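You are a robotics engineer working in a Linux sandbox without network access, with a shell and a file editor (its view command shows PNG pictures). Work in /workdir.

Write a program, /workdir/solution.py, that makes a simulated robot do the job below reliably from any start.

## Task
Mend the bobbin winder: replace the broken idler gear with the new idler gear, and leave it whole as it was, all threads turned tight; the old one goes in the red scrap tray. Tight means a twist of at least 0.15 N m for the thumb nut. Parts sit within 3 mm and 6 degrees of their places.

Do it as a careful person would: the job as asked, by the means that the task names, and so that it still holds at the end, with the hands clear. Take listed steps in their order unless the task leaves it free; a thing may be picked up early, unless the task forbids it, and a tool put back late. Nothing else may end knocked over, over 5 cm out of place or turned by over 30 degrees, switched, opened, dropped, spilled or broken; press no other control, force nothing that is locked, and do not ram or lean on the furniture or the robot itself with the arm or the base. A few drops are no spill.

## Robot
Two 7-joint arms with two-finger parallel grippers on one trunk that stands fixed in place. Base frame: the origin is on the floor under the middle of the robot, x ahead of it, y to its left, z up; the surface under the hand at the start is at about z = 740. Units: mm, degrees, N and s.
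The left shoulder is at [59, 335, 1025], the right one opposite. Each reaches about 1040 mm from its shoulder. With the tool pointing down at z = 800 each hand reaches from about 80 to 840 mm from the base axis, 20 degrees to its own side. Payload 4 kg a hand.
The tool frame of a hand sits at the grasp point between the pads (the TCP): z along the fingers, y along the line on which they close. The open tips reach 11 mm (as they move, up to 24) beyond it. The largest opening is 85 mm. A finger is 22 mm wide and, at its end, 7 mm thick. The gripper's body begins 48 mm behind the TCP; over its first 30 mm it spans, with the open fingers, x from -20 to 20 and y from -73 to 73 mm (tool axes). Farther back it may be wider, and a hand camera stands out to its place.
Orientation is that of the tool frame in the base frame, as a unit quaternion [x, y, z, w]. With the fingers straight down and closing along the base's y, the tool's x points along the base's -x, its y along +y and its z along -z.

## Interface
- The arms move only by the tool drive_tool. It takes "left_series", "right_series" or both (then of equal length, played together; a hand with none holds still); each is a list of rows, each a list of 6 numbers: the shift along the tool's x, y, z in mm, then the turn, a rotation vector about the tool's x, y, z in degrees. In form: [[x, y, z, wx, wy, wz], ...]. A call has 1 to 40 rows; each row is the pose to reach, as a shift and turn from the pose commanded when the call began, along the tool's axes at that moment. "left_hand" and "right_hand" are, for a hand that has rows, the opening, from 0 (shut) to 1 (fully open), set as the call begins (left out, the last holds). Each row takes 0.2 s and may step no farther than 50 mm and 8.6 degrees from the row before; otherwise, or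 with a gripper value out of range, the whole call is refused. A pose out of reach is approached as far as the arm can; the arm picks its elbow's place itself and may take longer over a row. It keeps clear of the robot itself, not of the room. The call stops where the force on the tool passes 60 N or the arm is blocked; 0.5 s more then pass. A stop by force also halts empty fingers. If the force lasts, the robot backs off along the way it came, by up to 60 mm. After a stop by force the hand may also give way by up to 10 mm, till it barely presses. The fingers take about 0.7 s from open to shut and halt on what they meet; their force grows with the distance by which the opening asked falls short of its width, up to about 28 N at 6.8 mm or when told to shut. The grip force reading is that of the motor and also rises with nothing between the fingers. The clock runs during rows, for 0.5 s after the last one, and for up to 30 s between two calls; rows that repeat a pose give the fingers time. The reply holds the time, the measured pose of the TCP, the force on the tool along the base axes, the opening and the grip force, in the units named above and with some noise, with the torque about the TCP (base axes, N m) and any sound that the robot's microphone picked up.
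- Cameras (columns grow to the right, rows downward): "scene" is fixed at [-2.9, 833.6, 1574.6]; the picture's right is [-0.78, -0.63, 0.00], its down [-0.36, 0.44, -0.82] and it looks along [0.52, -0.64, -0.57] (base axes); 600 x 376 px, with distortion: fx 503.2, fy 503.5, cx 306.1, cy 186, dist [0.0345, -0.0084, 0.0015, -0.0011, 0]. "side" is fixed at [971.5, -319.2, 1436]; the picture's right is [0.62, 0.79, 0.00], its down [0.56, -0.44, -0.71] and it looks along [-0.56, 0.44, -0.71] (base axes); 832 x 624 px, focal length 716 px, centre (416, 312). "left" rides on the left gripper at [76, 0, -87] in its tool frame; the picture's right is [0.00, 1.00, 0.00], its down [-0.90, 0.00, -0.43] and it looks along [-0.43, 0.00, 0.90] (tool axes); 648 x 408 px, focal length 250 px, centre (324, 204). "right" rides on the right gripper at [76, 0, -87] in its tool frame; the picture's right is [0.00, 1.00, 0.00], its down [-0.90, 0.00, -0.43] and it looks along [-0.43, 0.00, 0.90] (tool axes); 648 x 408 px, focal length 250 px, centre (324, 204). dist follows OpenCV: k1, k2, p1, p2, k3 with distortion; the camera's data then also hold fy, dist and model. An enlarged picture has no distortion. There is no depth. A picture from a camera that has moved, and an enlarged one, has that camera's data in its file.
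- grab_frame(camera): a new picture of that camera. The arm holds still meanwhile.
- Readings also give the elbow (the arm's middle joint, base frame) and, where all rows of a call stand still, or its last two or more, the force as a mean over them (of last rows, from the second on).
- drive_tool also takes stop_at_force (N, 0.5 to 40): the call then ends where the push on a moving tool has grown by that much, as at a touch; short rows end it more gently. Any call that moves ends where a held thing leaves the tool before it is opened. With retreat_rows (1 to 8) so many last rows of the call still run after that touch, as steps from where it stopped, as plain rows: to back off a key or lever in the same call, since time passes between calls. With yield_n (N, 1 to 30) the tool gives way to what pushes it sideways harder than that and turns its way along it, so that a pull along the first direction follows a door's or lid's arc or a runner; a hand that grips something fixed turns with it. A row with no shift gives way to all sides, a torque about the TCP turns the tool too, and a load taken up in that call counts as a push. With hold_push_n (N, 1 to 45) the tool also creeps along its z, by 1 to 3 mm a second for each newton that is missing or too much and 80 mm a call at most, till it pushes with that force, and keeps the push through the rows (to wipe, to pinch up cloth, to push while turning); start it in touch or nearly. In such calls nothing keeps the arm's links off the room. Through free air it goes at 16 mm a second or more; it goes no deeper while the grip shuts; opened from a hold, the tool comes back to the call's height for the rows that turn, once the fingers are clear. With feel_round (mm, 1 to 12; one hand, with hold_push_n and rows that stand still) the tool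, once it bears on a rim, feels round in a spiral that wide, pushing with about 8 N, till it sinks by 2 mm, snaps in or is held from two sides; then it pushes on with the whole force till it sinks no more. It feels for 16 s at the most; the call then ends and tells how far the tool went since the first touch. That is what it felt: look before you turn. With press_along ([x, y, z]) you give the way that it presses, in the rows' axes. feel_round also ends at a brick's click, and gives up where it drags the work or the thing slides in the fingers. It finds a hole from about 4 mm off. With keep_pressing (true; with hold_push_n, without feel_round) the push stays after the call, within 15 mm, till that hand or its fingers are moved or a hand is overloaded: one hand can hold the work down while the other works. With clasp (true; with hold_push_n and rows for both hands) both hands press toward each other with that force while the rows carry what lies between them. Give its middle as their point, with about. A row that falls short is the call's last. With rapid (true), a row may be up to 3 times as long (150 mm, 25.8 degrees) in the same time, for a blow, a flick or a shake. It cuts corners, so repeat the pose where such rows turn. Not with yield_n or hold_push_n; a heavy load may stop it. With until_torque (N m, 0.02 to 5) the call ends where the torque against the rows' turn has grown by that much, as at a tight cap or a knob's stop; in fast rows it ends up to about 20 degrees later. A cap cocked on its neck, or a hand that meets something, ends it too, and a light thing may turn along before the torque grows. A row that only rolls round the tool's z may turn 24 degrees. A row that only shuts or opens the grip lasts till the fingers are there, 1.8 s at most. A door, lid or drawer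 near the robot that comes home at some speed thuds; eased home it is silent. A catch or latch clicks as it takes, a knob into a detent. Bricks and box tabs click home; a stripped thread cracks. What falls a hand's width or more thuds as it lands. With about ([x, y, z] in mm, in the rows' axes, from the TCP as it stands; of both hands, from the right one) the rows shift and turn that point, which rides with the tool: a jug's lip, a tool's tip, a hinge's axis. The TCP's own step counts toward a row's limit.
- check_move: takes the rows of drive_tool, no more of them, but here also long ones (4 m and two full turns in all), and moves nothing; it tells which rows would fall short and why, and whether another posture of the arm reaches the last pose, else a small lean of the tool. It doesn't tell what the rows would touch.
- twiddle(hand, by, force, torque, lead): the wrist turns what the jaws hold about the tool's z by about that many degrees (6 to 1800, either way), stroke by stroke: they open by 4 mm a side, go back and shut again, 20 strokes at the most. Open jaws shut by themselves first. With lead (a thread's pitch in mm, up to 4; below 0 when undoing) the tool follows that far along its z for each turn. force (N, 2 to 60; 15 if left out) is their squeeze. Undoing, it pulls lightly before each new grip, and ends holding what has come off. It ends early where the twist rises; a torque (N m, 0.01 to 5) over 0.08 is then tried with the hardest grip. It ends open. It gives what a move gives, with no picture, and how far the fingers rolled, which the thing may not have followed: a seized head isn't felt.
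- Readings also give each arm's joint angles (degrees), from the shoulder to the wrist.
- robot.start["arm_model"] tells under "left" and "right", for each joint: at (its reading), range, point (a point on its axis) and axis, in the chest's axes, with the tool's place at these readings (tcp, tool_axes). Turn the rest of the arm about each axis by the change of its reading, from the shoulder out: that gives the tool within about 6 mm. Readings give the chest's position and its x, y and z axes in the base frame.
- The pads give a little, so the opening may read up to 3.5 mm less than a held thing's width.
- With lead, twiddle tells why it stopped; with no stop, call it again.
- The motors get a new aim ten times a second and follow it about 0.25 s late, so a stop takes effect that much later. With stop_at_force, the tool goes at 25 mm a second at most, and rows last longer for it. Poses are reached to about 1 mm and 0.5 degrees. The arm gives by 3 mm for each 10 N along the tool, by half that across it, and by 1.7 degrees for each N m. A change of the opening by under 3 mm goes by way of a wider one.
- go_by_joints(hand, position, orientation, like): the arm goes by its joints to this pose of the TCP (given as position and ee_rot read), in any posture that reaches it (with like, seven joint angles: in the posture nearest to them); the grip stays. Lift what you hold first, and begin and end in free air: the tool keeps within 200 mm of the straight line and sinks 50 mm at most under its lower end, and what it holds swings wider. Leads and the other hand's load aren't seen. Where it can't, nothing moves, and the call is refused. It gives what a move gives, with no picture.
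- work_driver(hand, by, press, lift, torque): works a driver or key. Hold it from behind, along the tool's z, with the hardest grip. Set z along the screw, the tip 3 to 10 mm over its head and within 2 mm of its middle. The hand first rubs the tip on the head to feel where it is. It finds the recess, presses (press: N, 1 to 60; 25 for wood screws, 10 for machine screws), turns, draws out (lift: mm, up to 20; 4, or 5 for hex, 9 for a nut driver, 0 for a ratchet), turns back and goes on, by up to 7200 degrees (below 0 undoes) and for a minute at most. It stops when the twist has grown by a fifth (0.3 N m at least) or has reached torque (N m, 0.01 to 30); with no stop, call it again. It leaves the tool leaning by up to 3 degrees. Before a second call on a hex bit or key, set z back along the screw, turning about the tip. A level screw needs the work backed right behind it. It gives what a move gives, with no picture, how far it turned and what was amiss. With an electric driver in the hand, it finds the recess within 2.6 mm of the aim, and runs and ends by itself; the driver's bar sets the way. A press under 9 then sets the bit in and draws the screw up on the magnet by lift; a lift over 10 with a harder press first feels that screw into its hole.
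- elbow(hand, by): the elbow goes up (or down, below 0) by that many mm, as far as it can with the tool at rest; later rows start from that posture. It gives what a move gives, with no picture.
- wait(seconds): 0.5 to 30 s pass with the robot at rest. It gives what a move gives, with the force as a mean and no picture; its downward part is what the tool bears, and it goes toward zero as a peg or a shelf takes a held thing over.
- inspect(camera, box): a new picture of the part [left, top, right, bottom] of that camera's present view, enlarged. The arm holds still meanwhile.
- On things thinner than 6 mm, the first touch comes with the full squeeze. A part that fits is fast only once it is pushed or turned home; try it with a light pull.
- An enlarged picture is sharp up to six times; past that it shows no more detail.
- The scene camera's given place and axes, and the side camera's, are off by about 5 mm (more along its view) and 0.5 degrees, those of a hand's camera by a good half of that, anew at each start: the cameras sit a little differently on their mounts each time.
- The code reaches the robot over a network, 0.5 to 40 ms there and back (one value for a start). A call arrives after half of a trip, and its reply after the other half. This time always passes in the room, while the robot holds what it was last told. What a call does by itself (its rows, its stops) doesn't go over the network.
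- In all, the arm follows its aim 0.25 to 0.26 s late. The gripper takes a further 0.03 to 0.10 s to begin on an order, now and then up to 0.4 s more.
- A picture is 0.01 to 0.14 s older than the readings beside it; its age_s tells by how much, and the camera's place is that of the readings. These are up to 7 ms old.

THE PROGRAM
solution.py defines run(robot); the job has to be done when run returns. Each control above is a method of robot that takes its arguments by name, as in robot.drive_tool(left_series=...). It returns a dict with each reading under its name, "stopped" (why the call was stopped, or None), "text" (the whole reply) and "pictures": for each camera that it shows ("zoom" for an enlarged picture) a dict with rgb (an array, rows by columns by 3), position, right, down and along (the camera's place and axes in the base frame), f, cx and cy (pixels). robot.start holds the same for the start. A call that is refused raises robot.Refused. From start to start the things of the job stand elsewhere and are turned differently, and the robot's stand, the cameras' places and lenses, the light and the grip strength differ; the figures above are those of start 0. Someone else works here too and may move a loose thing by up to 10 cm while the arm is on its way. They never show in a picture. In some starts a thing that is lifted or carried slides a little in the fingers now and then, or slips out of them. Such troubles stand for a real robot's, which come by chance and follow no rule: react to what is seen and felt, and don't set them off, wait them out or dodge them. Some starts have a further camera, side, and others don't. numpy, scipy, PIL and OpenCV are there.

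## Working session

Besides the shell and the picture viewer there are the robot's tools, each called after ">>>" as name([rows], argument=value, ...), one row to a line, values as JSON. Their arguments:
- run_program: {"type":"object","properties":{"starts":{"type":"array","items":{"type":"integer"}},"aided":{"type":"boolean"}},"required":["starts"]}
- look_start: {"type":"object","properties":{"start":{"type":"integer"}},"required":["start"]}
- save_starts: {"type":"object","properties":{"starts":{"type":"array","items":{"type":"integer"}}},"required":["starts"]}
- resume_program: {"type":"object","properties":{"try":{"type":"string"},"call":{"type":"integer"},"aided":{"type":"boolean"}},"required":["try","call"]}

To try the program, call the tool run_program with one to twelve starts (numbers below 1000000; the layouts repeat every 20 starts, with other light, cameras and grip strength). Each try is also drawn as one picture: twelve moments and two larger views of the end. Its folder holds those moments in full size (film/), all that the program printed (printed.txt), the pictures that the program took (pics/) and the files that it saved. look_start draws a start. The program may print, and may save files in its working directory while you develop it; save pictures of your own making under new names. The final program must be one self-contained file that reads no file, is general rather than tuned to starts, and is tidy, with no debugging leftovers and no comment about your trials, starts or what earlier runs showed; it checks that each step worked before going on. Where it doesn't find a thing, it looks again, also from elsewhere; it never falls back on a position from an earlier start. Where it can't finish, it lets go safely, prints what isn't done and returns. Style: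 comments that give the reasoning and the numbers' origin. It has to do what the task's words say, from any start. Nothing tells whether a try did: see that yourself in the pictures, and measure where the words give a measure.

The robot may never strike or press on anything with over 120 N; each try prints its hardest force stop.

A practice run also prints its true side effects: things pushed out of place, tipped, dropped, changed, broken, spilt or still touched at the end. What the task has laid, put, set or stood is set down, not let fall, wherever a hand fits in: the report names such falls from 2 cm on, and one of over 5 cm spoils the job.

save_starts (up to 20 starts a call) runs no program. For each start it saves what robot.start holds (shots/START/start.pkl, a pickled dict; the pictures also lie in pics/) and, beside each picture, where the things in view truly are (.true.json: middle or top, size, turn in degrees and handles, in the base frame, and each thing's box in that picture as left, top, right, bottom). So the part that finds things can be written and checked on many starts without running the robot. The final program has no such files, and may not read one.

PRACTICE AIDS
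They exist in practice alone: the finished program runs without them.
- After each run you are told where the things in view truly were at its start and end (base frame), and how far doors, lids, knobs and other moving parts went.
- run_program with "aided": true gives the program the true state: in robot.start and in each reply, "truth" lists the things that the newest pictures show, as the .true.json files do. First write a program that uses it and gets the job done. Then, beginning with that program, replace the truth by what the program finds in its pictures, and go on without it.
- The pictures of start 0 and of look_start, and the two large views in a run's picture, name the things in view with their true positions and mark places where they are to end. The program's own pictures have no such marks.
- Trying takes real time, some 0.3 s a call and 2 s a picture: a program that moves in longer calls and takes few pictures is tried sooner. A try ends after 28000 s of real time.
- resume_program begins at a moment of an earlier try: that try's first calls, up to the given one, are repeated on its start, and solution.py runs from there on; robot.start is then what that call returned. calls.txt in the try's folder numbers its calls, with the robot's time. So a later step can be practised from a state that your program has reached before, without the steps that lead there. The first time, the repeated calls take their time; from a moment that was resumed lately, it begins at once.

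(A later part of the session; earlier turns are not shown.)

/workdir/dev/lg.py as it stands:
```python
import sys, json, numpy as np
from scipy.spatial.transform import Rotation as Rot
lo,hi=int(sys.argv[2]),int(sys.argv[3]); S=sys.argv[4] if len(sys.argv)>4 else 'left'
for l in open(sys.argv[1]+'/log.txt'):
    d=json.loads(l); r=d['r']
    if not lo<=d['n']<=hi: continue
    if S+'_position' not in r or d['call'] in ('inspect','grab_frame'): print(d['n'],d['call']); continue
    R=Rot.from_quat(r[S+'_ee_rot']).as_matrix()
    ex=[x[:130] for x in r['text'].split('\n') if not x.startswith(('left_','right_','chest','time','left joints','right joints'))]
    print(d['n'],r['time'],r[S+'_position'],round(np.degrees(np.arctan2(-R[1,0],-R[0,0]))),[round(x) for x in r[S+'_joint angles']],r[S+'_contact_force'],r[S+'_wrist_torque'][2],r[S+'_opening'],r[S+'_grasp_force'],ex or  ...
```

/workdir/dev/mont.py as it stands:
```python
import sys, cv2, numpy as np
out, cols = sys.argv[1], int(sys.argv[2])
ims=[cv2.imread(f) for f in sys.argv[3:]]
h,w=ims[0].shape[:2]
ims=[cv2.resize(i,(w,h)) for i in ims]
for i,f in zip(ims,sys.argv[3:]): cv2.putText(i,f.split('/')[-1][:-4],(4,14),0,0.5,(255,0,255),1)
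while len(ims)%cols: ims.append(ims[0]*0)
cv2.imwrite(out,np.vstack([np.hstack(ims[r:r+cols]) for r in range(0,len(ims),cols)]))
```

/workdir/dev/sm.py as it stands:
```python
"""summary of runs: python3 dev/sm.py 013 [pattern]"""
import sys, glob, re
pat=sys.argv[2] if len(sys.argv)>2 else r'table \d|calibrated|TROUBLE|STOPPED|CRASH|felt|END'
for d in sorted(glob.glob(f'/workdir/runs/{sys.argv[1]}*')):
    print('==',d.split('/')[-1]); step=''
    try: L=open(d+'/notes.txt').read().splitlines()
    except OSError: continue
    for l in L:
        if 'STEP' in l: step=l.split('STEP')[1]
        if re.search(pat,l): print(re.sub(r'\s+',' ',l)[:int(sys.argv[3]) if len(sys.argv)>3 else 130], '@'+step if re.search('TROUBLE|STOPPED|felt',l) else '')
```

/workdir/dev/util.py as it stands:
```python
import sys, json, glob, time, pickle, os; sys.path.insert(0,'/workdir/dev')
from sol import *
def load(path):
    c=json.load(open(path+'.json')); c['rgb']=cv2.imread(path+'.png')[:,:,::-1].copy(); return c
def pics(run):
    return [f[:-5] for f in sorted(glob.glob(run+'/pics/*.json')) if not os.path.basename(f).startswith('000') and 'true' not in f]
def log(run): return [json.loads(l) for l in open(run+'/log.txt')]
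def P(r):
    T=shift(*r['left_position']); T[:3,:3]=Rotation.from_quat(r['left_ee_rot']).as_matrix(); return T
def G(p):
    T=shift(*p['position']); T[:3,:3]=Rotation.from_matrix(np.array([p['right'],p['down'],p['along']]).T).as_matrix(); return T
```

>>> run_program(starts=[101,102,105,106,107,108,109,110,112,113,114,117], aided=true)

```text
start 101: the program ran to its end; ended at 99 s after 73 calls; force stops 0; side effects: none; picture: runs/014_start101/film.png
truly, at the start (base frame, mm): bobbin winder bed middle [464.0, 72.0, 773.0], turned -61.0 degrees; drive gear middle [447.0, 102.0, 784.0], turned -61.0 degrees; spindle gear middle [484.0, 34.0, 787.0], turned -61.0 degrees; idler gear middle [308.0, 206.0, 751.0], turned -27.0 degrees; bridge plate middle [463.0, 73.0, 790.0], turned -61.0 degrees; thumb nut middle [427.0, 139.0, 802.0], turned -61.0 degrees; thumb nut middle [500.0, 6.0, 802.0], turned -61.0 degrees; crank middle [432.0, 94.0, 820.0], turned -61.0 degrees; broken idler gear middle [470.0, 60.0, 773.0], turned -61.0 degrees; red scrap tray top [487.0, -193.0, 744.0], turned 81.0 degrees; bobbin winder leaflet middle [693.0, 111.0, 873.0], turned -90.0 degrees; scrap tray middle [487.0, -193.0, 748.0], turned -99.0 degrees; spares dish middle [410.0, 311.0, 748.0], turned -101.0 degrees
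truly, at the end (base frame, mm): bobbin winder bed middle [464.0, 72.0, 773.0], turned -61.0 degrees; drive gear middle [447.0, 103.0, 784.0], turned -61.0 degrees; spindle gear middle [484.0, 34.0, 787.0], turned -61.0 degrees; idler gear middle [369.0, 205.0, 751.0], turned -72.0 degrees; bridge plate middle [463.0, 73.0, 790.0], turned -61.0 degrees; thumb nut middle [427.0, 139.0, 802.0], turned -61.0 degrees; thumb nut middle [500.0, 6.0, 802.0], turned -61.0 degrees; crank middle [432.0, 95.0, 820.0], turned -62.0 degrees; broken idler gear middle [470.0, 60.0, 773.0], turned -61.0 degrees; red scrap tray top [487.0, -193.0, 744.0], turned 81.0 degrees; bobbin winder leaflet middle [693.0, 111.0, 873.0], turned -90.0 degrees; spares dish middle [410.0, 311.0, 748.0], turned -101.0 degrees; scrap tray middle [487.0, -193.0, 748.0], turned -99.0 degrees

start 102: the program ran to its end; ended at 97 s after 76 calls; force stops 0; side effects: none; picture: runs/014_start102/film.png
truly, at the start (base frame, mm): bobbin winder bed middle [388.0, 82.0, 773.0], turned -108.0 degrees; drive gear middle [399.0, 115.0, 784.0], turned -108.0 degrees; spindle gear middle [375.0, 41.0, 787.0], turned -108.0 degrees; idler gear middle [358.0, 296.0, 751.0], turned 100.0 degrees; bridge plate middle [389.0, 83.0, 790.0], turned -108.0 degrees; thumb nut middle [413.0, 155.0, 802.0], turned -108.0 degrees; thumb nut middle [365.0, 10.0, 802.0], turned -108.0 degrees; crank middle [384.0, 120.0, 820.0], turned -108.0 degrees; broken idler gear middle [384.0, 69.0, 773.0], turned -108.0 degrees; red scrap tray top [534.0, -111.0, 744.0], turned 96.0 degrees; scrap tray middle [534.0, -111.0, 748.0], turned -84.0 degrees; bobbin winder leaflet middle [719.0, 152.0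, 873.0], turned -94.0 degrees; spares dish middle [472.0, 371.0, 748.0], turned -103.0 degrees
truly, at the end (base frame, mm): bobbin winder bed middle [388.0, 82.0, 773.0], turned -108.0 degrees; drive gear middle [399.0, 114.0, 784.0], turned -108.0 degrees; spindle gear middle [375.0, 41.0, 787.0], turned -108.0 degrees; idler gear middle [558.0, 154.0, 751.0], turned 100.0 degrees; bridge plate middle [389.0, 83.0, 790.0], turned -108.0 degrees; thumb nut middle [413.0, 155.0, 802.0], turned -108.0 degrees; thumb nut middle [365.0, 10.0, 802.0], turned -108.0 degrees; crank middle [383.0, 120.0, 820.0], turned -108.0 degrees; broken idler gear middle [384.0, 69.0, 773.0], turned -108.0 degrees; red scrap tray top [534.0, -111.0, 744.0], turned 96.0 degrees; scrap tray middle [534.0, -111.0, 748.0], turned -84.0 degrees; bobbin winder leaflet middle [719.0, 152.0, 873.0], turned -94.0 degrees; spares dish middle [472.0, 371.0, 748.0], turned -103.0 degrees

start 105: the program ran to its end; ended at 103 s after 79 calls; force stops 0; side effects: none; picture: runs/014_start105/film.png
truly, at the start (base frame, mm): bobbin winder bed middle [466.0, 48.0, 773.0], turned -89.0 degrees; drive gear middle [465.0, 83.0, 784.0], turned -89.0 degrees; spindle gear middle [466.0, 5.0, 787.0], turned -89.0 degrees; idler gear middle [641.0, 188.0, 751.0], turned -17.0 degrees; bridge plate middle [465.0, 49.0, 790.0], turned -89.0 degrees; thumb nut middle [464.0, 125.0, 802.0], turned -89.0 degrees; thumb nut middle [467.0, -27.0, 802.0], turned -89.0 degrees; crank middle [448.0, 83.0, 820.0], turned -89.0 degrees; broken idler gear middle [466.0, 35.0, 773.0], turned -89.0 degrees; red scrap tray top [613.0, 46.0, 744.0], turned -85.0 degrees; spares dish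 middle [541.0, 269.0, 748.0], turned -97.0 degrees; scrap tray middle [613.0, 46.0, 748.0], turned 95.0 degrees
truly, at the end (base frame, mm): bobbin winder bed middle [466.0, 48.0, 773.0], turned -89.0 degrees; drive gear middle [465.0, 84.0, 784.0], turned -89.0 degrees; spindle gear middle [466.0, 5.0, 787.0], turned -89.0 degrees; idler gear middle [562.0, 387.0, 751.0], turned 29.0 degrees; bridge plate middle [465.0, 49.0, 790.0], turned -89.0 degrees; thumb nut middle [464.0, 125.0, 802.0], turned -89.0 degrees; thumb nut middle [467.0, -27.0, 802.0], turned -89.0 degrees; crank middle [448.0, 84.0, 820.0], turned -89.0 degrees; broken idler gear middle [466.0, 35.0, 773.0], turned -89.0 degrees; red scrap tray top [613.0, 46.0, 744.0], turned -85.0 degrees; scrap tray middle [613.0, 46.0, 748.0], turned 95.0 degrees; spares dish middle [541.0, 269.0, 748.0], turned -97.0 degrees; bobbin winder leaflet middle [826.0, 41.0, 873.0], turned -87.0 degrees

start 106: the program ran to its end; ended at 102 s after 79 calls; force stops 0; side effects: none; picture: runs/014_start106/film.png
truly, at the start (base frame, mm): bobbin winder bed middle [446.0, 79.0, 773.0], turned -92.0 degrees; drive gear middle [447.0, 114.0, 784.0], turned -92.0 degrees; spindle gear middle [444.0, 36.0, 787.0], turned -92.0 degrees; idler gear middle [450.0, 221.0, 751.0], turned -2.0 degrees; bridge plate middle [446.0, 80.0, 790.0], turned -92.0 degrees; thumb nut middle [449.0, 156.0, 802.0], turned -92.0 degrees; thumb nut middle [443.0, 4.0, 802.0], turned -92.0 degrees; crank middle [431.0, 114.0, 820.0], turned -92.0 degrees; broken idler gear middle [446.0, 66.0, 773.0], turned -92.0 degrees; red scrap tray top [553.0, -162.0, 744.0], turned 78.0 degrees; scrap tray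 middle [553.0, -162.0, 748.0], turned -102.0 degrees; spares dish middle [470.0, 320.0, 748.0], turned -97.0 degrees; bobbin winder leaflet middle [749.0, 97.0, 873.0], turned -82.0 degrees
truly, at the end (base frame, mm): bobbin winder bed middle [446.0, 79.0, 773.0], turned -92.0 degrees; drive gear middle [448.0, 113.0, 784.0], turned -92.0 degrees; spindle gear middle [444.0, 36.0, 787.0], turned -92.0 degrees; idler gear middle [571.0, 260.0, 751.0], turned -2.0 degrees; bridge plate middle [446.0, 80.0, 790.0], turned -92.0 degrees; thumb nut middle [449.0, 156.0, 802.0], turned -92.0 degrees; thumb nut middle [443.0, 4.0, 802.0], turned -92.0 degrees; crank middle [431.0, 114.0, 820.0], turned -93.0 degrees; broken idler gear middle [445.0, 66.0, 773.0], turned -92.0 degrees; red scrap tray top [553.0, -162.0, 744.0], turned 78.0 degrees; spares dish middle [470.0, 320.0, 748.0], turned -97.0 degrees; bobbin winder leaflet middle [749.0, 97.0, 873.0], turned -82.0 degrees; scrap tray middle [553.0, -162.0, 748.0], turned -102.0 degrees

start 107: the program ran to its end; ended at 147 s after 103 calls; force stops 0; side effects: none; picture: runs/014_start107/film.png
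truly, at the start (base frame, mm): bobbin winder bed middle [551.0, 208.0, 773.0], turned -124.0 degrees; drive gear middle [571.0, 237.0, 784.0], turned -124.0 degrees; spindle gear middle [526.0, 173.0, 787.0], turned -124.0 degrees; idler gear middle [622.0, 442.0, 751.0], turned 154.0 degrees; bridge plate middle [551.0, 209.0, 790.0], turned -124.0 degrees; thumb nut middle [594.0, 272.0, 802.0], turned -124.0 degrees; thumb nut middle [508.0, 146.0, 802.0], turned -124.0 degrees; crank middle [557.0, 247.0, 820.0], turned -124.0 degrees; broken idler gear middle [543.0, 197.0, 773.0], turned -124.0 degrees; red scrap tray top [596.0, -107.0, 744.0], turned 109.0 degrees; scrap tray middle [596.0, -107.0, 748.0], turned -71.0 degrees; spares dish middle [497.0, 410.0, 748.0], turned -90.0 degrees; bobbin winder leaflet middle [786.0, 203.0, 873.0], turned -94.0 degrees
truly, at the end (base frame, mm): bobbin winder bed middle [551.0, 208.0, 773.0], turned -124.0 degrees; drive gear middle [571.0, 237.0, 784.0], turned -124.0 degrees; spindle gear middle [526.0, 173.0, 787.0], turned -124.0 degrees; idler gear middle [623.0, 443.0, 751.0], turned -161.0 degrees; bridge plate middle [551.0, 209.0, 790.0], turned -124.0 degrees; thumb nut middle [594.0, 272.0, 802.0], turned -124.0 degrees; thumb nut middle [508.0, 146.0, 802.0], turned -124.0 degrees; crank middle [505.0, 285.0, 754.0], turned -135.0 degrees; broken idler gear middle [543.0, 197.0, 773.0], turned -124.0 degrees; red scrap tray top [596.0, -107.0, 744.0], turned 109.0 degrees; scrap tray middle [596.0, -107.0, 748.0], turned -71.0 degrees
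the crank isn't seen on its seat; trying again
CRASH

start 108: the program ran to its end; ended at 106 s after 79 calls; force stops 0; side effects: none; picture: runs/014_start108/film.png
truly, at the start (base frame, mm): bobbin winder bed middle [501.0, 20.0, 773.0], turned -123.0 degrees; drive gear middle [520.0, 49.0, 784.0], turned -123.0 degrees; spindle gear middle [478.0, -17.0, 787.0], turned -123.0 degrees; idler gear middle [369.0, 205.0, 751.0], turned -162.0 degrees; bridge plate middle [502.0, 20.0, 790.0], turned -123.0 degrees; thumb nut middle [543.0, 84.0, 802.0], turned -123.0 degrees; thumb nut middle [460.0, -43.0, 802.0], turned -123.0 degrees; crank middle [506.0, 58.0, 820.0], turned -123.0 degrees; broken idler gear middle [494.0, 9.0, 773.0], turned -123.0 degrees; red scrap tray top [596.0, -177.0, 744.0], turned 74.0 degrees; bobbin winder leaflet middle [786.0, 76.0, 873.0], turned -89.0 degrees; spares dish middle [531.0, 321.0, 748.0], turned -72.0 degrees; scrap tray middle [596.0, -177.0, 748.0], turned -106.0 degrees
truly, at the end (base frame, mm): bobbin winder bed middle [501.0, 20.0, 773.0], turned -123.0 degrees; drive gear middle [521.0, 49.0, 784.0], turned -123.0 degrees; spindle gear middle [478.0, -16.0, 787.0], turned -123.0 degrees; idler gear middle [450.0, 204.0, 751.0], turned -161.0 degrees; bridge plate middle [502.0, 20.0, 790.0], turned -123.0 degrees; thumb nut middle [543.0, 84.0, 802.0], turned -123.0 degrees; thumb nut middle [460.0, -43.0, 802.0], turned -123.0 degrees; crank middle [506.0, 57.0, 820.0], turned -121.0 degrees; broken idler gear middle [494.0, 9.0, 773.0], turned -123.0 degrees; red scrap tray top [596.0, -177.0, 744.0], turned 74.0 degrees; bobbin winder leaflet middle [786.0, 76.0,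 873.0], turned -89.0 degrees; scrap tray middle [596.0, -177.0, 748.0], turned -106.0 degrees; spares dish middle [531.0, 321.0, 748.0], turned -72.0 degrees

start 109: the program ran to its end; ended at 104 s after 76 calls; force stops 0; side effects: none; picture: runs/014_start109/film.png
truly, at the start (base frame, mm): bobbin winder bed middle [492.0, -26.0, 773.0], turned -54.0 degrees; drive gear middle [471.0, 2.0, 784.0], turned -54.0 degrees; spindle gear middle [517.0, -61.0, 787.0], turned -54.0 degrees; idler gear middle [536.0, 161.0, 751.0], turned -62.0 degrees; bridge plate middle [491.0, -25.0, 790.0], turned -54.0 degrees; thumb nut middle [447.0, 37.0, 802.0], turned -54.0 degrees; thumb nut middle [536.0, -87.0, 802.0], turned -54.0 degrees; crank middle [458.0, -7.0, 820.0], turned -54.0 degrees; broken idler gear middle [499.0, -36.0, 773.0], turned -54.0 degrees; red scrap tray top [538.0, -233.0, 744.0], turned 93.0 degrees; scrap tray middle [538.0, -233.0, 748.0], turned -87.0 degrees; spares dish middle [482.0, 277.0, 748.0], turned -62.0 degrees; bobbin winder leaflet middle [742.0, 27.0, 873.0], turned -80.0 degrees
truly, at the end (base frame, mm): bobbin winder bed middle [492.0, -26.0, 773.0], turned -54.0 degrees; drive gear middle [471.0, 2.0, 784.0], turned -54.0 degrees; spindle gear middle [517.0, -61.0, 787.0], turned -54.0 degrees; idler gear middle [576.0, 41.0, 751.0], turned -65.0 degrees; bridge plate middle [491.0, -25.0, 790.0], turned -54.0 degrees; thumb nut middle [447.0, 37.0, 802.0], turned -54.0 degrees; thumb nut middle [536.0, -87.0, 802.0], turned -54.0 degrees; crank middle [443.0, -58.0, 762.0], turned -33.0 degrees; broken idler gear middle [499.0, -36.0, 773.0], turned -54.0 degrees; red scrap tray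 top [538.0, -233.0, 744.0], turned 93.0 degrees; scrap tray middle [538.0, -233.0, 748.0], turned -87.0 degrees; bobbin winder leaflet middle [742.0, 27.0, 873.0], turned -80.0 degrees
the crank has left the fingers; trying again
CRASH

start 110: the program ran to its end; ended at 53 s after 38 calls; force stops 0; side effects: none; picture: runs/014_start110/film.png
truly, at the start (base frame, mm): bobbin winder bed middle [459.0, 139.0, 773.0], turned -91.0 degrees; drive gear middle [460.0, 174.0, 784.0], turned -91.0 degrees; spindle gear middle [458.0, 96.0, 787.0], turned -91.0 degrees; idler gear middle [478.0, 299.0, 751.0], turned 107.0 degrees; bridge plate middle [459.0, 140.0, 790.0], turned -91.0 degrees; thumb nut middle [461.0, 216.0, 802.0], turned -91.0 degrees; thumb nut middle [458.0, 64.0, 802.0], turned -91.0 degrees; crank middle [443.0, 175.0, 820.0], turned -91.0 degrees; broken idler gear middle [459.0, 126.0, 773.0], turned -91.0 degrees; red scrap tray top [476.0, -54.0, 744.0], turned 76.0 degrees; scrap tray middle [476.0, -54.0, 748.0], turned -104.0 degrees; bobbin winder leaflet middle [689.0, 166.0, 873.0], turned -84.0 degrees; spares dish middle [417.0, 420.0, 748.0], turned -89.0 degrees
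truly, at the end (base frame, mm): bobbin winder bed middle [459.0, 139.0, 773.0], turned -91.0 degrees; drive gear middle [460.0, 174.0, 784.0], turned -91.0 degrees; spindle gear middle [458.0, 96.0, 787.0], turned -91.0 degrees; idler gear middle [478.0, 299.0, 751.0], turned 107.0 degrees; bridge plate middle [459.0, 140.0, 790.0], turned -91.0 degrees; thumb nut middle [461.0, 216.0, 802.0], turned -91.0 degrees; thumb nut middle [458.0, 64.0, 802.0], turned -91.0 degrees; crank middle [443.0, 175.0, 820.0], turned -91.0 degrees; broken idler gear middle [459.0, 126.0, 773.0], turned -91.0 degrees; red scrap tray top [476.0, -54.0, 744.0], turned 76.0 degrees; bobbin winder leaflet middle [689.0, 166.0, 873.0], turned -84.0 degrees; scrap tray middle [476.0, -54.0, 748.0], turned -104.0 degrees
CRASH

start 112: the program ran to its end; ended at 114 s after 81 calls; force stops 0; side effects: none; picture: runs/014_start112/film.png
truly, at the start (base frame, mm): bobbin winder bed middle [364.0, 108.0, 773.0], turned -55.0 degrees; drive gear middle [344.0, 137.0, 784.0], turned -55.0 degrees; spindle gear middle [388.0, 73.0, 787.0], turned -55.0 degrees; idler gear middle [367.0, 509.0, 751.0], turned 64.0 degrees; bridge plate middle [363.0, 109.0, 790.0], turned -55.0 degrees; thumb nut middle [320.0, 171.0, 802.0], turned -55.0 degrees; thumb nut middle [407.0, 46.0, 802.0], turned -55.0 degrees; crank middle [330.0, 127.0, 820.0], turned -55.0 degrees; broken idler gear middle [371.0, 97.0, 773.0], turned -55.0 degrees; red scrap tray top [476.0, -74.0, 744.0], turned 89.0 degrees; scrap tray middle [476.0, -74.0, 748.0], turned -91.0 degrees; bobbin winder leaflet middle [690.0, 189.0, 873.0], turned -98.0 degrees; spares dish middle [397.0, 410.0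, 748.0], turned -90.0 degrees
truly, at the end (base frame, mm): bobbin winder bed middle [364.0, 108.0, 773.0], turned -55.0 degrees; drive gear middle [343.0, 137.0, 784.0], turned -54.0 degrees; spindle gear middle [388.0, 73.0, 787.0], turned -55.0 degrees; idler gear middle [568.0, 669.0, 751.0], turned 64.0 degrees; bridge plate middle [363.0, 109.0, 790.0], turned -55.0 degrees; thumb nut middle [319.0, 171.0, 802.0], turned -55.0 degrees; thumb nut middle [407.0, 46.0, 802.0], turned -55.0 degrees; crank middle [329.0, 127.0, 820.0], turned -55.0 degrees; broken idler gear middle [371.0, 97.0, 773.0], turned -55.0 degrees; red scrap tray top [476.0, -74.0, 744.0], turned 89.0 degrees; scrap tray middle [476.0, -74.0, 748.0], turned -91.0 degrees; spares dish middle [397.0, 410.0, 748.0], turned -90.0 degrees; bobbin winder leaflet middle [690.0, 189.0, 873.0], turned -98.0 degrees

start 113: the program ran to its end; ended at 108 s after 82 calls; force stops 0; side effects: none; picture: runs/014_start113/film.png
truly, at the start (base frame, mm): bobbin winder bed middle [459.0, 82.0, 773.0], turned -113.0 degrees; drive gear middle [473.0, 115.0, 784.0], turned -113.0 degrees; spindle gear middle [442.0, 43.0, 787.0], turned -113.0 degrees; idler gear middle [455.0, 252.0, 751.0], turned -20.0 degrees; bridge plate middle [459.0, 83.0, 790.0], turned -113.0 degrees; thumb nut middle [489.0, 153.0, 802.0], turned -113.0 degrees; thumb nut middle [430.0, 13.0, 802.0], turned -113.0 degrees; crank middle [457.0, 121.0, 820.0], turned -113.0 degrees; broken idler gear middle [454.0, 70.0, 773.0], turned -113.0 degrees; red scrap tray top [538.0, -103.0, 744.0], turned 82.0 degrees; spares dish middle [446.0, 364.0, 748.0], turned -87.0 degrees; bobbin winder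 leaflet middle [728.0, 166.0, 873.0], turned -85.0 degrees; scrap tray middle [538.0, -103.0, 748.0], turned -98.0 degrees
truly, at the end (base frame, mm): bobbin winder bed middle [459.0, 82.0, 773.0], turned -113.0 degrees; drive gear middle [473.0, 114.0, 784.0], turned -113.0 degrees; spindle gear middle [442.0, 43.0, 787.0], turned -113.0 degrees; idler gear middle [571.0, 359.0, 751.0], turned -15.0 degrees; bridge plate middle [459.0, 83.0, 790.0], turned -113.0 degrees; thumb nut middle [489.0, 153.0, 802.0], turned -113.0 degrees; thumb nut middle [430.0, 13.0, 802.0], turned -113.0 degrees; crank middle [458.0, 121.0, 820.0], turned -114.0 degrees; broken idler gear middle [454.0, 70.0, 773.0], turned -113.0 degrees; red scrap tray top [538.0, -103.0, 744.0], turned 82.0 degrees; bobbin winder leaflet middle [728.0, 166.0, 873.0], turned -85.0 degrees; scrap tray middle [538.0, -103.0, 748.0], turned -98.0 degrees; spares dish middle [446.0, 364.0, 748.0], turned -87.0 degrees

start 114: the program ran to its end; ended at 102 s after 77 calls; force stops 0; side effects: none; picture: runs/014_start114/film.png
truly, at the start (base frame, mm): bobbin winder bed middle [320.0, 106.0, 773.0], turned -136.0 degrees; drive gear middle [345.0, 130.0, 784.0], turned -136.0 degrees; spindle gear middle [289.0, 76.0, 787.0], turned -136.0 degrees; idler gear middle [427.0, 285.0, 751.0], turned -57.0 degrees; bridge plate middle [321.0, 107.0, 790.0], turned -136.0 degrees; thumb nut middle [375.0, 159.0, 802.0], turned -136.0 degrees; thumb nut middle [266.0, 54.0, 802.0], turned -136.0 degrees; crank middle [333.0, 142.0, 820.0], turned -136.0 degrees; broken idler gear middle [310.0, 97.0, 773.0], turned -136.0 degrees; red scrap tray top [500.0, 121.0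, 744.0], turned -9.0 degrees; spares dish middle [387.0, 418.0, 748.0], turned -96.0 degrees; bobbin winder leaflet middle [696.0, 185.0, 873.0], turned -96.0 degrees; scrap tray middle [500.0, 121.0, 748.0], turned 171.0 degrees
truly, at the end (base frame, mm): bobbin winder bed middle [320.0, 106.0, 773.0], turned -136.0 degrees; drive gear middle [346.0, 131.0, 784.0], turned -136.0 degrees; spindle gear middle [289.0, 76.0, 787.0], turned -136.0 degrees; idler gear middle [428.0, 285.0, 751.0], turned -57.0 degrees; bridge plate middle [321.0, 107.0, 790.0], turned -136.0 degrees; thumb nut middle [375.0, 159.0, 802.0], turned -136.0 degrees; thumb nut middle [266.0, 54.0, 802.0], turned -136.0 degrees; crank middle [334.0, 143.0, 820.0], turned -137.0 degrees; broken idler gear middle [310.0, 97.0, 773.0], turned -136.0 degrees; red scrap tray top [500.0, 121.0, 744.0], turned -9.0 degrees; scrap tray middle [500.0, 121.0, 748.0], turned 171.0 degrees; spares dish middle [387.0, 418.0, 748.0], turned -96.0 degrees; bobbin winder leaflet middle [696.0, 185.0, 873.0], turned -96.0 degrees

start 117: the program ran to its end; ended at 114 s after 76 calls; force stops 0; side effects: none; picture: runs/014_start117/film.png
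truly, at the start (base frame, mm): bobbin winder bed middle [495.0, 138.0, 773.0], turned -74.0 degrees; drive gear middle [485.0, 172.0, 784.0], turned -74.0 degrees; spindle gear middle [507.0, 97.0, 787.0], turned -74.0 degrees; idler gear middle [302.0, 144.0, 751.0], turned 74.0 degrees; bridge plate middle [495.0, 139.0, 790.0], turned -74.0 degrees; thumb nut middle [473.0, 212.0, 802.0], turned -74.0 degrees; thumb nut middle [516.0, 66.0, 802.0], turned -74.0 degrees; crank middle [469.0, 167.0, 820.0], turned -74.0 degrees; broken idler gear middle [498.0, 126.0, 773.0], turned -74.0 degrees; red scrap tray top [542.0, -137.0, 744.0], turned 81.0 degrees; scrap tray middle [542.0, -137.0, 748.0], turned -99.0 degrees; spares dish middle [458.0, 365.0, 748.0], turned -85.0 degrees; bobbin winder leaflet middle [725.0, 127.0, 873.0], turned -89.0 degrees
truly, at the end (base frame, mm): bobbin winder bed middle [495.0, 138.0, 773.0], turned -74.0 degrees; drive gear middle [485.0, 172.0, 784.0], turned -74.0 degrees; spindle gear middle [507.0, 97.0, 787.0], turned -74.0 degrees; idler gear middle [462.0, -57.0, 751.0], turned 75.0 degrees; bridge plate middle [495.0, 139.0, 790.0], turned -74.0 degrees; thumb nut middle [473.0, 212.0, 802.0], turned -74.0 degrees; thumb nut middle [516.0, 66.0, 802.0], turned -74.0 degrees; crank middle [469.0, 168.0, 820.0], turned -76.0 degrees; broken idler gear middle [498.0, 126.0, 773.0], turned -74.0 degrees; red scrap tray top [542.0, -137.0, 744.0], turned 81.0 degrees; bobbin winder leaflet middle [725.0, 127.0, 873.0], turned -89.0 degrees; spares dish middle [458.0, 365.0, 748.0], turned -85.0 degrees; scrap tray middle [542.0, -137.0, 748.0], turned -99.0 degrees
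```

```bash
cd /workdir; python3 dev/ev.py 014 | cut -c1-200; python3 dev/sm.py 014 'calibrated|TROUBLE|Stuck|Error|felt' 140
```

```text
== 014_start101
  41 52.1 IN HAND drive gear [-0.6 -0.3  7.8] tilt 0 0
  41 52.1 IN HAND bridge plate [-0.2 -1.1  7.8] tilt 0 0
  42 53.0 IN HAND drive gear [-0.2  0.5  4.5] tilt 0 0
== 014_start102
  42 51.8 IN HAND drive gear [-0.6  0.4  8.6] tilt 0 0
  42 51.8 IN HAND bridge plate [0.4 0.1 8.6] tilt 0 0
  43 52.7 IN HAND drive gear [-0.  -0.1  4.5] tilt 0 0
== 014_start105
  44 54.9 IN HAND drive gear [-0.4 -0.2  7.8] tilt 0 0
  44 54.9 IN HAND bridge plate [ 0.6 -0.2  7.8] tilt 0 0
  45 55.9 IN HAND drive gear [-0.3  0.1  5.6] tilt 0 0
== 014_start106
  42 53.4 IN HAND drive gear [0.6 0.4 8.1] tilt 0 0
  42 53.4 IN HAND bridge plate [ 0.6 -0.6  8.1] tilt 0 0
  43 54.3 IN HAND drive gear [-0.7  0.8  5.2] tilt 0 0
== 014_start107
  39 65.4 IN HAND drive gear [-0.8  0.7  8.3] tilt 0 0
  39 65.4 IN HAND bridge plate [-0.8  0.7  8.3] tilt 0 0
  39 65.4 IN HAND crank [-3.6  0.1  9.3] tilt 0 8
  40 66.4 IN HAND drive gear [-0.2 -0.8  3.7] tilt 0 0
  67 68 106.1 DROP crank [565. 241. 828.] [505. 285. 754.] yaw -125.0 -135.0 tilt 9 148 tcp [569. 236. 874.]
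== 014_start108
  42 54.5 IN HAND drive gear [-0.1 -1.   9.3] tilt 0 0
  42 54.5 IN HAND bridge plate [-0.1 -1.   9.4] tilt 0 0
  43 55.4 IN HAND drive gear [0.1 0.1 2.8] tilt 0 0
== 014_start109
  43 56.4 IN HAND drive gear [1.4 1.3 9.1] tilt 0 0
  43 56.4 IN HAND bridge plate [1.9 0.5 9.1] tilt 0 0
  44 57.4 IN HAND drive gear [-0.4 -0.1  4.4] tilt 0 0
  44 45 60.0 DROP crank [456.  -7. 833.] [443. -58. 762.] yaw -54.0 -33.0 tilt 0 90 tcp [426. -93. 800.]
== 014_start110
== 014_start112
  44 55.0 IN HAND drive gear [ 0.5 -0.5  7.4] tilt 0 0
  44 55.0 IN HAND bridge plate [ 0.5 -0.5  7.4] tilt 0 0
  45 56.0 IN HAND drive gear [-0.1  0.3  3.8] tilt 0 0
== 014_start113
  21 22 28.9 MOVED idler gear [455. 252. 751.] [371. 220. 751.] yaw -20.0 -16.0 tilt 0 0 tcp [455. 251. 820.]
  46 55.8 IN HAND drive gear [ 0.  -0.3  8.8] tilt 0 0
  46 55.8 IN HAND bridge plate [-0.1 -0.3  8.8] tilt 0 0
  47 56.7 IN HAND drive gear [ 0.1 -0.   4.1] tilt 0 0
== 014_start114
  44 56.0 IN HAND drive gear [1.2 0.2 7.5] tilt 0 0
  44 56.0 IN HAND bridge plate [-0.2  0.2  7.5] tilt 0 0
  45 57.0 IN HAND drive gear [-0.3  0.8  4.7] tilt 0 0
== 014_start117
  40 67.0 IN HAND drive gear [ 0.4 -0.4  7.4] tilt 0 0
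  40 67.0 IN HAND bridge plate [ 0.4 -0.4  7.4] tilt 0 0
  41 68.0 IN HAND drive gear [ 0.1 -0.1  4.5] tilt 0 0
== 014_start101
16 19.9 calibrated 3 (463.6 71.2 740.4 | -61.3 t0.0) share 0.91 mount [1.31, -2.5, -0.81, 0.03, -0.16, -0.04] 
== 014_start102
16 19.1 calibrated 3 (387.9 82.0 740.3 | -108.3 t0.0) share 0.78 mount [0.86, 0.8, -1.39, 0.18, 0.02, 0.05] 
== 014_start105
16 20.0 calibrated 3 (466.0 48.6 740.1 | -88.5 t0.0) share 0.85 mount [1.2, -0.12, 2.96, 0.43, 0.21, 0.07] 
== 014_start106
19 21.6 calibrated 3 (446.4 79.0 740.4 | -91.9 t0.0) share 0.76 mount [0.2, 1.8, 3.2, 0.01, -0.05, -0.04] 
== 014_start107
16 33.9 calibrated 3 (550.7 208.0 740.7 | -124.4 t0.0) share 0.75 mount [0.92, 1.45, -3.25, 0.43, -0.26, -0.13] 
70 106.1 TROUBLE the crank isn't seen on its seat @ crank
 raise Stuck(f'the {part.name} lies where the fingers have no room') 
<run_path>.Stuck: the crank lies where the fingers have no room 
== 014_start108
16 21.1 calibrated 3 (501.4 19.6 740.0 | -122.9 t0.0) share 0.74 mount [1.17, 0.74, 5.0, 0.13, 0.34, 0.07] 
== 014_start109
17 21.8 calibrated 3 (491.7 -26.3 740.1 | -54.6 t0.0) share 0.86 mount [-0.31, 1.28, 3.84, -0.05, 0.33, 0.11] 
45 60.0 TROUBLE the crank has left the fingers @ crank
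 raise Stuck(f'the {thing.name} is nowhere to be seen') 
<run_path>.Stuck: the crank is nowhere to be seen 
== 014_start110
16 21.2 calibrated 3 (461.5 139.9 740.4 | -91.3 t0.0) share 0.16 mount [1.34, 0.57, -0.32, 0.12, -0.04, -0.03] 
25 33.7 calibrated 3 (461.6 140.1 740.4 | -91.3 t0.0) share 0.16 mount [1.32, 0.5, -0.22, 0.13, -0.07, -0.05] 
34 46.2 calibrated 3 (461.5 140.1 740.4 | -91.3 t0.0) share 0.17 mount [1.31, 0.32, -0.15, 0.08, -0.05, -0.04] 
 raise Stuck("the camera's mount can't be measured") 
<run_path>.Stuck: the camera's mount can't be measured 
== 014_start112
18 20.8 calibrated 3 (363.6 107.8 740.4 | -55.0 t0.0) share 0.9 mount [-0.59, -1.31, 7.49, 0.2, -0.07, 0.01] 
76 107.6 felt [-1.54, -1.07, -0.88] stopped in row 2 (left hand): it sank and bears again, or is held from two sides; the commanded pose is  @ crank
== 014_start113
16 20.1 calibrated 3 (458.8 82.5 739.8 | -113.2 t0.0) share 0.84 mount [-0.68, 0.72, -3.97, 0.04, -0.13, -0.03] 
== 014_start114
18 22.6 calibrated 3 (320.2 106.2 740.2 | -135.9 t0.0) share 0.81 mount [2.62, -2.12, 4.82, 0.1, 0.02, -0.04] 
== 014_start117
16 34.2 calibrated 3 (494.5 138.0 740.2 | -73.6 t0.0) share 0.87 mount [-1.9, -0.02, 0.88, 0.13, -0.0, 0.01] 
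```

```bash
cd /workdir && python3 dev/lg.py runs/014_start107 36 44 left crank | cut -c1-250; grep -E "^(3[6-9]|4[0-5]|6[0-9]|7[0-9]) " runs/014_start107/notes.txt | grep -v truth | cut -c1-170; python3 dev/lg.py runs/014_start109 41 46 left crank | cut -c1-330
```

```text
36 62.0 [570.4, 238.0, 824.9] 146 [10, 42, -1, 89, 0, 50, 24] [0.6, -0.2, 0.8] -0.01 31.3 0.0  [([557.0, 247.0, 820.0], 0)]
37 63.1 [570.3, 237.8, 825.3] 146 [10, 42, -1, 89, 0, 50, 24] [-0.6, 0.2, 0.3] -0.02 22.1 34.7  [([557.0, 247.0, 820.0], 0)]
38 inspect
39 65.4 [571.4, 237.9, 833.6] 146 [10, 41, -1, 88, 0, 51, 24] [0.0, -1.7, -1.0] -0.04 22.1 34.8 ['heard: pop'] [([555.0, 249.0, 819.0], 8)]
40 66.4 [571.1, 238.1, 837.3] 146 [10, 41, -1, 88, 0, 51, 24] [0.0, -0.1, -0.5] 0.01 22.1 34.3  [([555.0, 250.0, 823.0], 8)]
41 69.5 [618.6, 368.2, 785.3] 146 [-38, 50, -31, 106, -12, 9, 66] [0.3, -0.1, -0.1] 0.04 22.1 34.8  [([611.0, 374.0, 763.0], 40)]
42 inspect
43 71.3 [618.6, 367.4, 781.3] 146 [-37, 50, -31, 106, -12, 8, 66] [0.0, 0.6, 0.3] 0.0 22.1 34.6 ["stopped in row 5 (left hand): the force on the tool changed by as much as was asked; the commanded pose now lies on the row's line"] [([611.0, 373.0, 76
44 73.4 [599.4, 381.1, 819.9] 146 [-41, 44, -33, 108, -12, 13, 65] [0.4, -0.1, 0.2] 0.01 30.7 0.3  [([612.0, 373.0, 757.0], 32)]
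36 62.0    settled 1 [0.13, 0.07, -0.34, 0.14, 0.08, 0.26]
37 63.1   gripped 22.1 34.7 [-0.6, 0.2, 0.3]
38 63.1    fit 14 CRANK pic 20 (570.3 237.0 796.0 | -124.3 t0.0) score 0.82 d [-0.03, 0.4, -0.01]
38 63.1    in hand crank change [-0.05, 0.4, -0.01, 0.01, 0.03, 0.06] local (0.1 0.4 29.5 | -89.7 t179.8)
39 65.4       > drive_tool ['heard: pop'] F [0.0, -1.7, -1.0] o 22.1
40 66.4    chose (618.5 366.4 771.2 | 145.9 t148.4) margin 24
40 66.4   travel (618.5 366.4 785.2 | 145.9 t148.4) 7 top 853.61
42 69.5    fit 15 CRANK pic 21 (632.4 358.0 747.4 | -127.0 t36.7) score 0.66 d [-6.49, -0.11, 11.62]
42 69.5    in hand crank change [-9.05, -0.26, 11.75, -0.2, 5.01, 1.95] local (-6.4 0.3 41.1 | -87.8 t174.9)
43 71.3       > drive_tool ["stopped in row 5 (left hand): the force on the tool changed by as much as was asked; the commanded pose now lies on the row's line, as far al
43 71.3    lowered [0.73, 0.1, 10.57]
45 73.4    fit 16 CRANK pic 22 (633.7 354.4 729.2 | -127.7 t31.7) score 0.58 d [2.05, -2.62, 0.0]
45 73.4   set down crank (633.7 354.4 729.2 | -127.7 t31.7)
45 73.4 STEP gear
45 73.4    chose (722.1 523.8 773.7 | 144.8 t180.0) margin 10
45 73.4   travel (722.1 523.8 818.7 | 144.8 t180.0) 5 top 819.97
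60 94.5   gripped 21.9 34.3 [-0.9, -0.2, 0.8]
61 94.5    fit 22 CRANK pic 28 (632.0 357.9 726.9 | -126.2 t31.7) score 0.49 d [-3.61, -1.0, -0.0]
61 94.5    in hand crank change [-3.61, -1.11, -0.0, 0.01, -0.01, -0.9] local (-11.0 -1.0 41.0 | -91.0 t179.8)
61 94.5   travel (578.9 230.1 861.8 | 144.8 t179.8) 9 top 867.57
63 98.0    fit 23 BED+ pic 29 (551.0 208.3 740.7 | -124.3 t0.0) score 0.85 d [0.08, -0.04, -0.0]
64 98.0    fit 24 CRANK pic 30 (568.0 239.8 821.4 | -124.3 t9.2) score 0.61 d [-3.11, 0.1, -1.35]
64 98.0    in hand crank change [3.45, 0.23, 1.01, 0.07, -9.42, 0.32] local (-14.1 -0.9 39.7 | -90.7 t170.3)
65 99.7    settled 0 [-0.31, 0.32, 0.3, 0.04, 0.26, -0.27]
66 101.8    lowered [0.5, 0.51, -3.36]
67 103.3       aim error [0.27, 0.18, 3.58]
69 106.1    fit 25 BED+ pic 31 (550.9 208.3 740.7 | -124.3 t0.0) score 0.87 d [-0.11, 0.01, -0.0]
70 106.1    fit 26 CRANK pic 32 (570.5 237.0 811.4 | -122.0 t0.0) score 0.31 d [-0.12, -0.13, 14.63]
70 106.1   mounted crank None (-35.0 -0.0 56.0 | 0.2 t0.0)
70 106.1 TROUBLE the crank isn't seen on its seat
71 107.9   travel (570.6 237.2 870.5 | 145.8 t180.0) 3 top 902.32
73 109.5    fit 27 BED+ pic 33 (551.0 208.2 740.7 | -124.3 t0.0) score 0.87 d [0.05, -0.05, -0.0]
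74 109.5    fit 28 CRANK pic 34 (570.6 236.9 808.6 | -127.3 t0.0) score 0.26 d [-0.07, -0.23, 11.89]
76 109.5    fit 29 CRANK pic 36 (521.8 271.9 746.0 | -123.2 t31.7) score 0.37 d [32.42, -50.58, -0.07]
77 109.5    fit 30 CRANK pic 37 (326.8 41.7 746.2 | -66.4 t31.7) score 0.22 d [22.33, -7.61, 0.05]
78 109.5    fit 31 CRANK pic 38 (480.5 150.3 746.1 | -175.2 t31.7) score 0.31 d [7.07, -61.49, -0.01]
78 109.5   travel (400.0 130.0 1110.0 | -0.0 t180.0) 9 top 1110.0
79 116.6       aim error [1.41, -3.03, -0.99]
41 54.1 [471.9, 3.5, 824.1] -145 [75, 63, 75, 89, -62, 77, -28] [-0.1, 0.8, 1.1] 0.0 22.1 31.7  [([458.0, -7.0, 820.0], 0)]
42 inspect
43 56.4 [470.0, 2.8, 833.2] -145 [75, 62, 75, 89, -61, 77, -29] [0.6, -0.4, -0.9] 0.02 22.1 31.6 ['heard: pop'] [([456.0, -8.0, 829.0], 0)]
44 57.4 [470.3, 2.9, 837.6] -145 [75, 62, 75, 89, -61, 77, -29] [0.1, -0.2, -0.5] -0.01 22.1 31.5  [([456.0, -7.0, 833.0], 0)]
45 60.0 [425.5, -92.7, 800.5] -145 [98, 78, 84, 83, -55, 70, -57] [-2.0, -1.3, 0.1] -0.01 0.0 25.6 ['stopped in row 9 (left hand): the held thing left the tool; the commanded pose is now the measured one'] [([443.0, -58.0, 762.0], 90)]
46 61.9 [425.2, -92.9, 862.9] -145 [99, 74, 88, 80, -51, 75, -56] [-0.1, -0.4, 0.8] 0.01 31.0 0.1  [([443.0, -58.0, 762.0], 90)]
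```

```bash
cd /workdir && head -12 runs/014_start110/notes.txt | cut -c1-200; ls runs/014_start110/pics/*.png | head -20 | xargs -n1 basename | tr '\n' ' '; python3 dev/mont.py v/m.jpg 3 runs/014_start110/fit001.jpg $(ls runs/014_start110/pics/*zoom.png | sed -n 5,6p) $(ls runs/014_start107/fit*.jpg | tail -1) $(ls runs/014_start109/fit*.jpg | sed -n 16,17p)
```

```text
1 3.1 unwound right [329.6, -420.3, 1129.6] [-30.1, -4.0, -10.1, 94.9, -0.9, 88.9, 110.2]
2 5.2 unwound left [400.0, 129.7, 1110.2] [2.3, 14.4, -37.5, 81.2, 8.8, 87.5, 140.7]
5 5.2    fit 1 BED+ pic 3 (466.0 142.8 739.6 | 88.6 t0.0) score 0.64 d [27.29, 6.18, -0.42]
5 5.2    brass 0.3799999952316284 0.0
6 5.2    fit 2 TRAY pic 4 (481.8 -49.9 740.2 | 76.3 t0.0) score 0.97 d [-0.06, 0.48, 0.22]
7 5.2    fit 3 TRAY pic 5 (423.4 423.1 741.2 | 91.5 t0.0) score 0.90 d [-0.69, -0.01, 1.22]
8 5.2    fit 4 GEAR pic 6 (484.4 302.6 739.7 | 4.2 t0.0) score 0.97 d [1.48, 0.92, -0.29]
8 5.2 survey [('winder', '(466.0 142.8 740.0 | -91.4 t0.0)'), ('red tray', '(481.8 -49.9 740.0 | 76.3 t0.0)'), ('blue dish', '(423.4 423.1 740.0 | 91.5 t0.0)'), ('new gear', '(484.4 302.6 740.0 | 4.2 
8 5.2       truth [('bobbin winder bed', [459.0, 139.0, 773.0], -91.0, 0, [740.0, 806.0]), ('idler gear', [478.0, 299.0, 751.0], 107.0, 0, [740.0, 762.0]), ('broken idler gear', [459.0, 126.0, 773.0],
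8 5.2    chose (406.0 322.8 763.7 | 69.8 t180.0) margin 30
8 5.2   travel (406.0 322.8 783.7 | 69.8 t180.0) 10 top 1074.1
10 13.7       > drive_tool ["stopped in row 12 (left hand): the force on the tool changed by as much as was asked; the commanded pose now lies on the row's line, as far along as the tool go"] F [-0.5,
000_left.png 000_right.png 000_scene.png 000_side.png 004_left.png 005_left.png 006_zoom.png 007_zoom.png 008_zoom.png 009_zoom.png 015_zoom.png 017_zoom.png 020_zoom.png 022_left.png 023_zoom.png 026_zoom.png 028_zoom.png 030_zoom.png 033_left.png 034_zoom.png 
```

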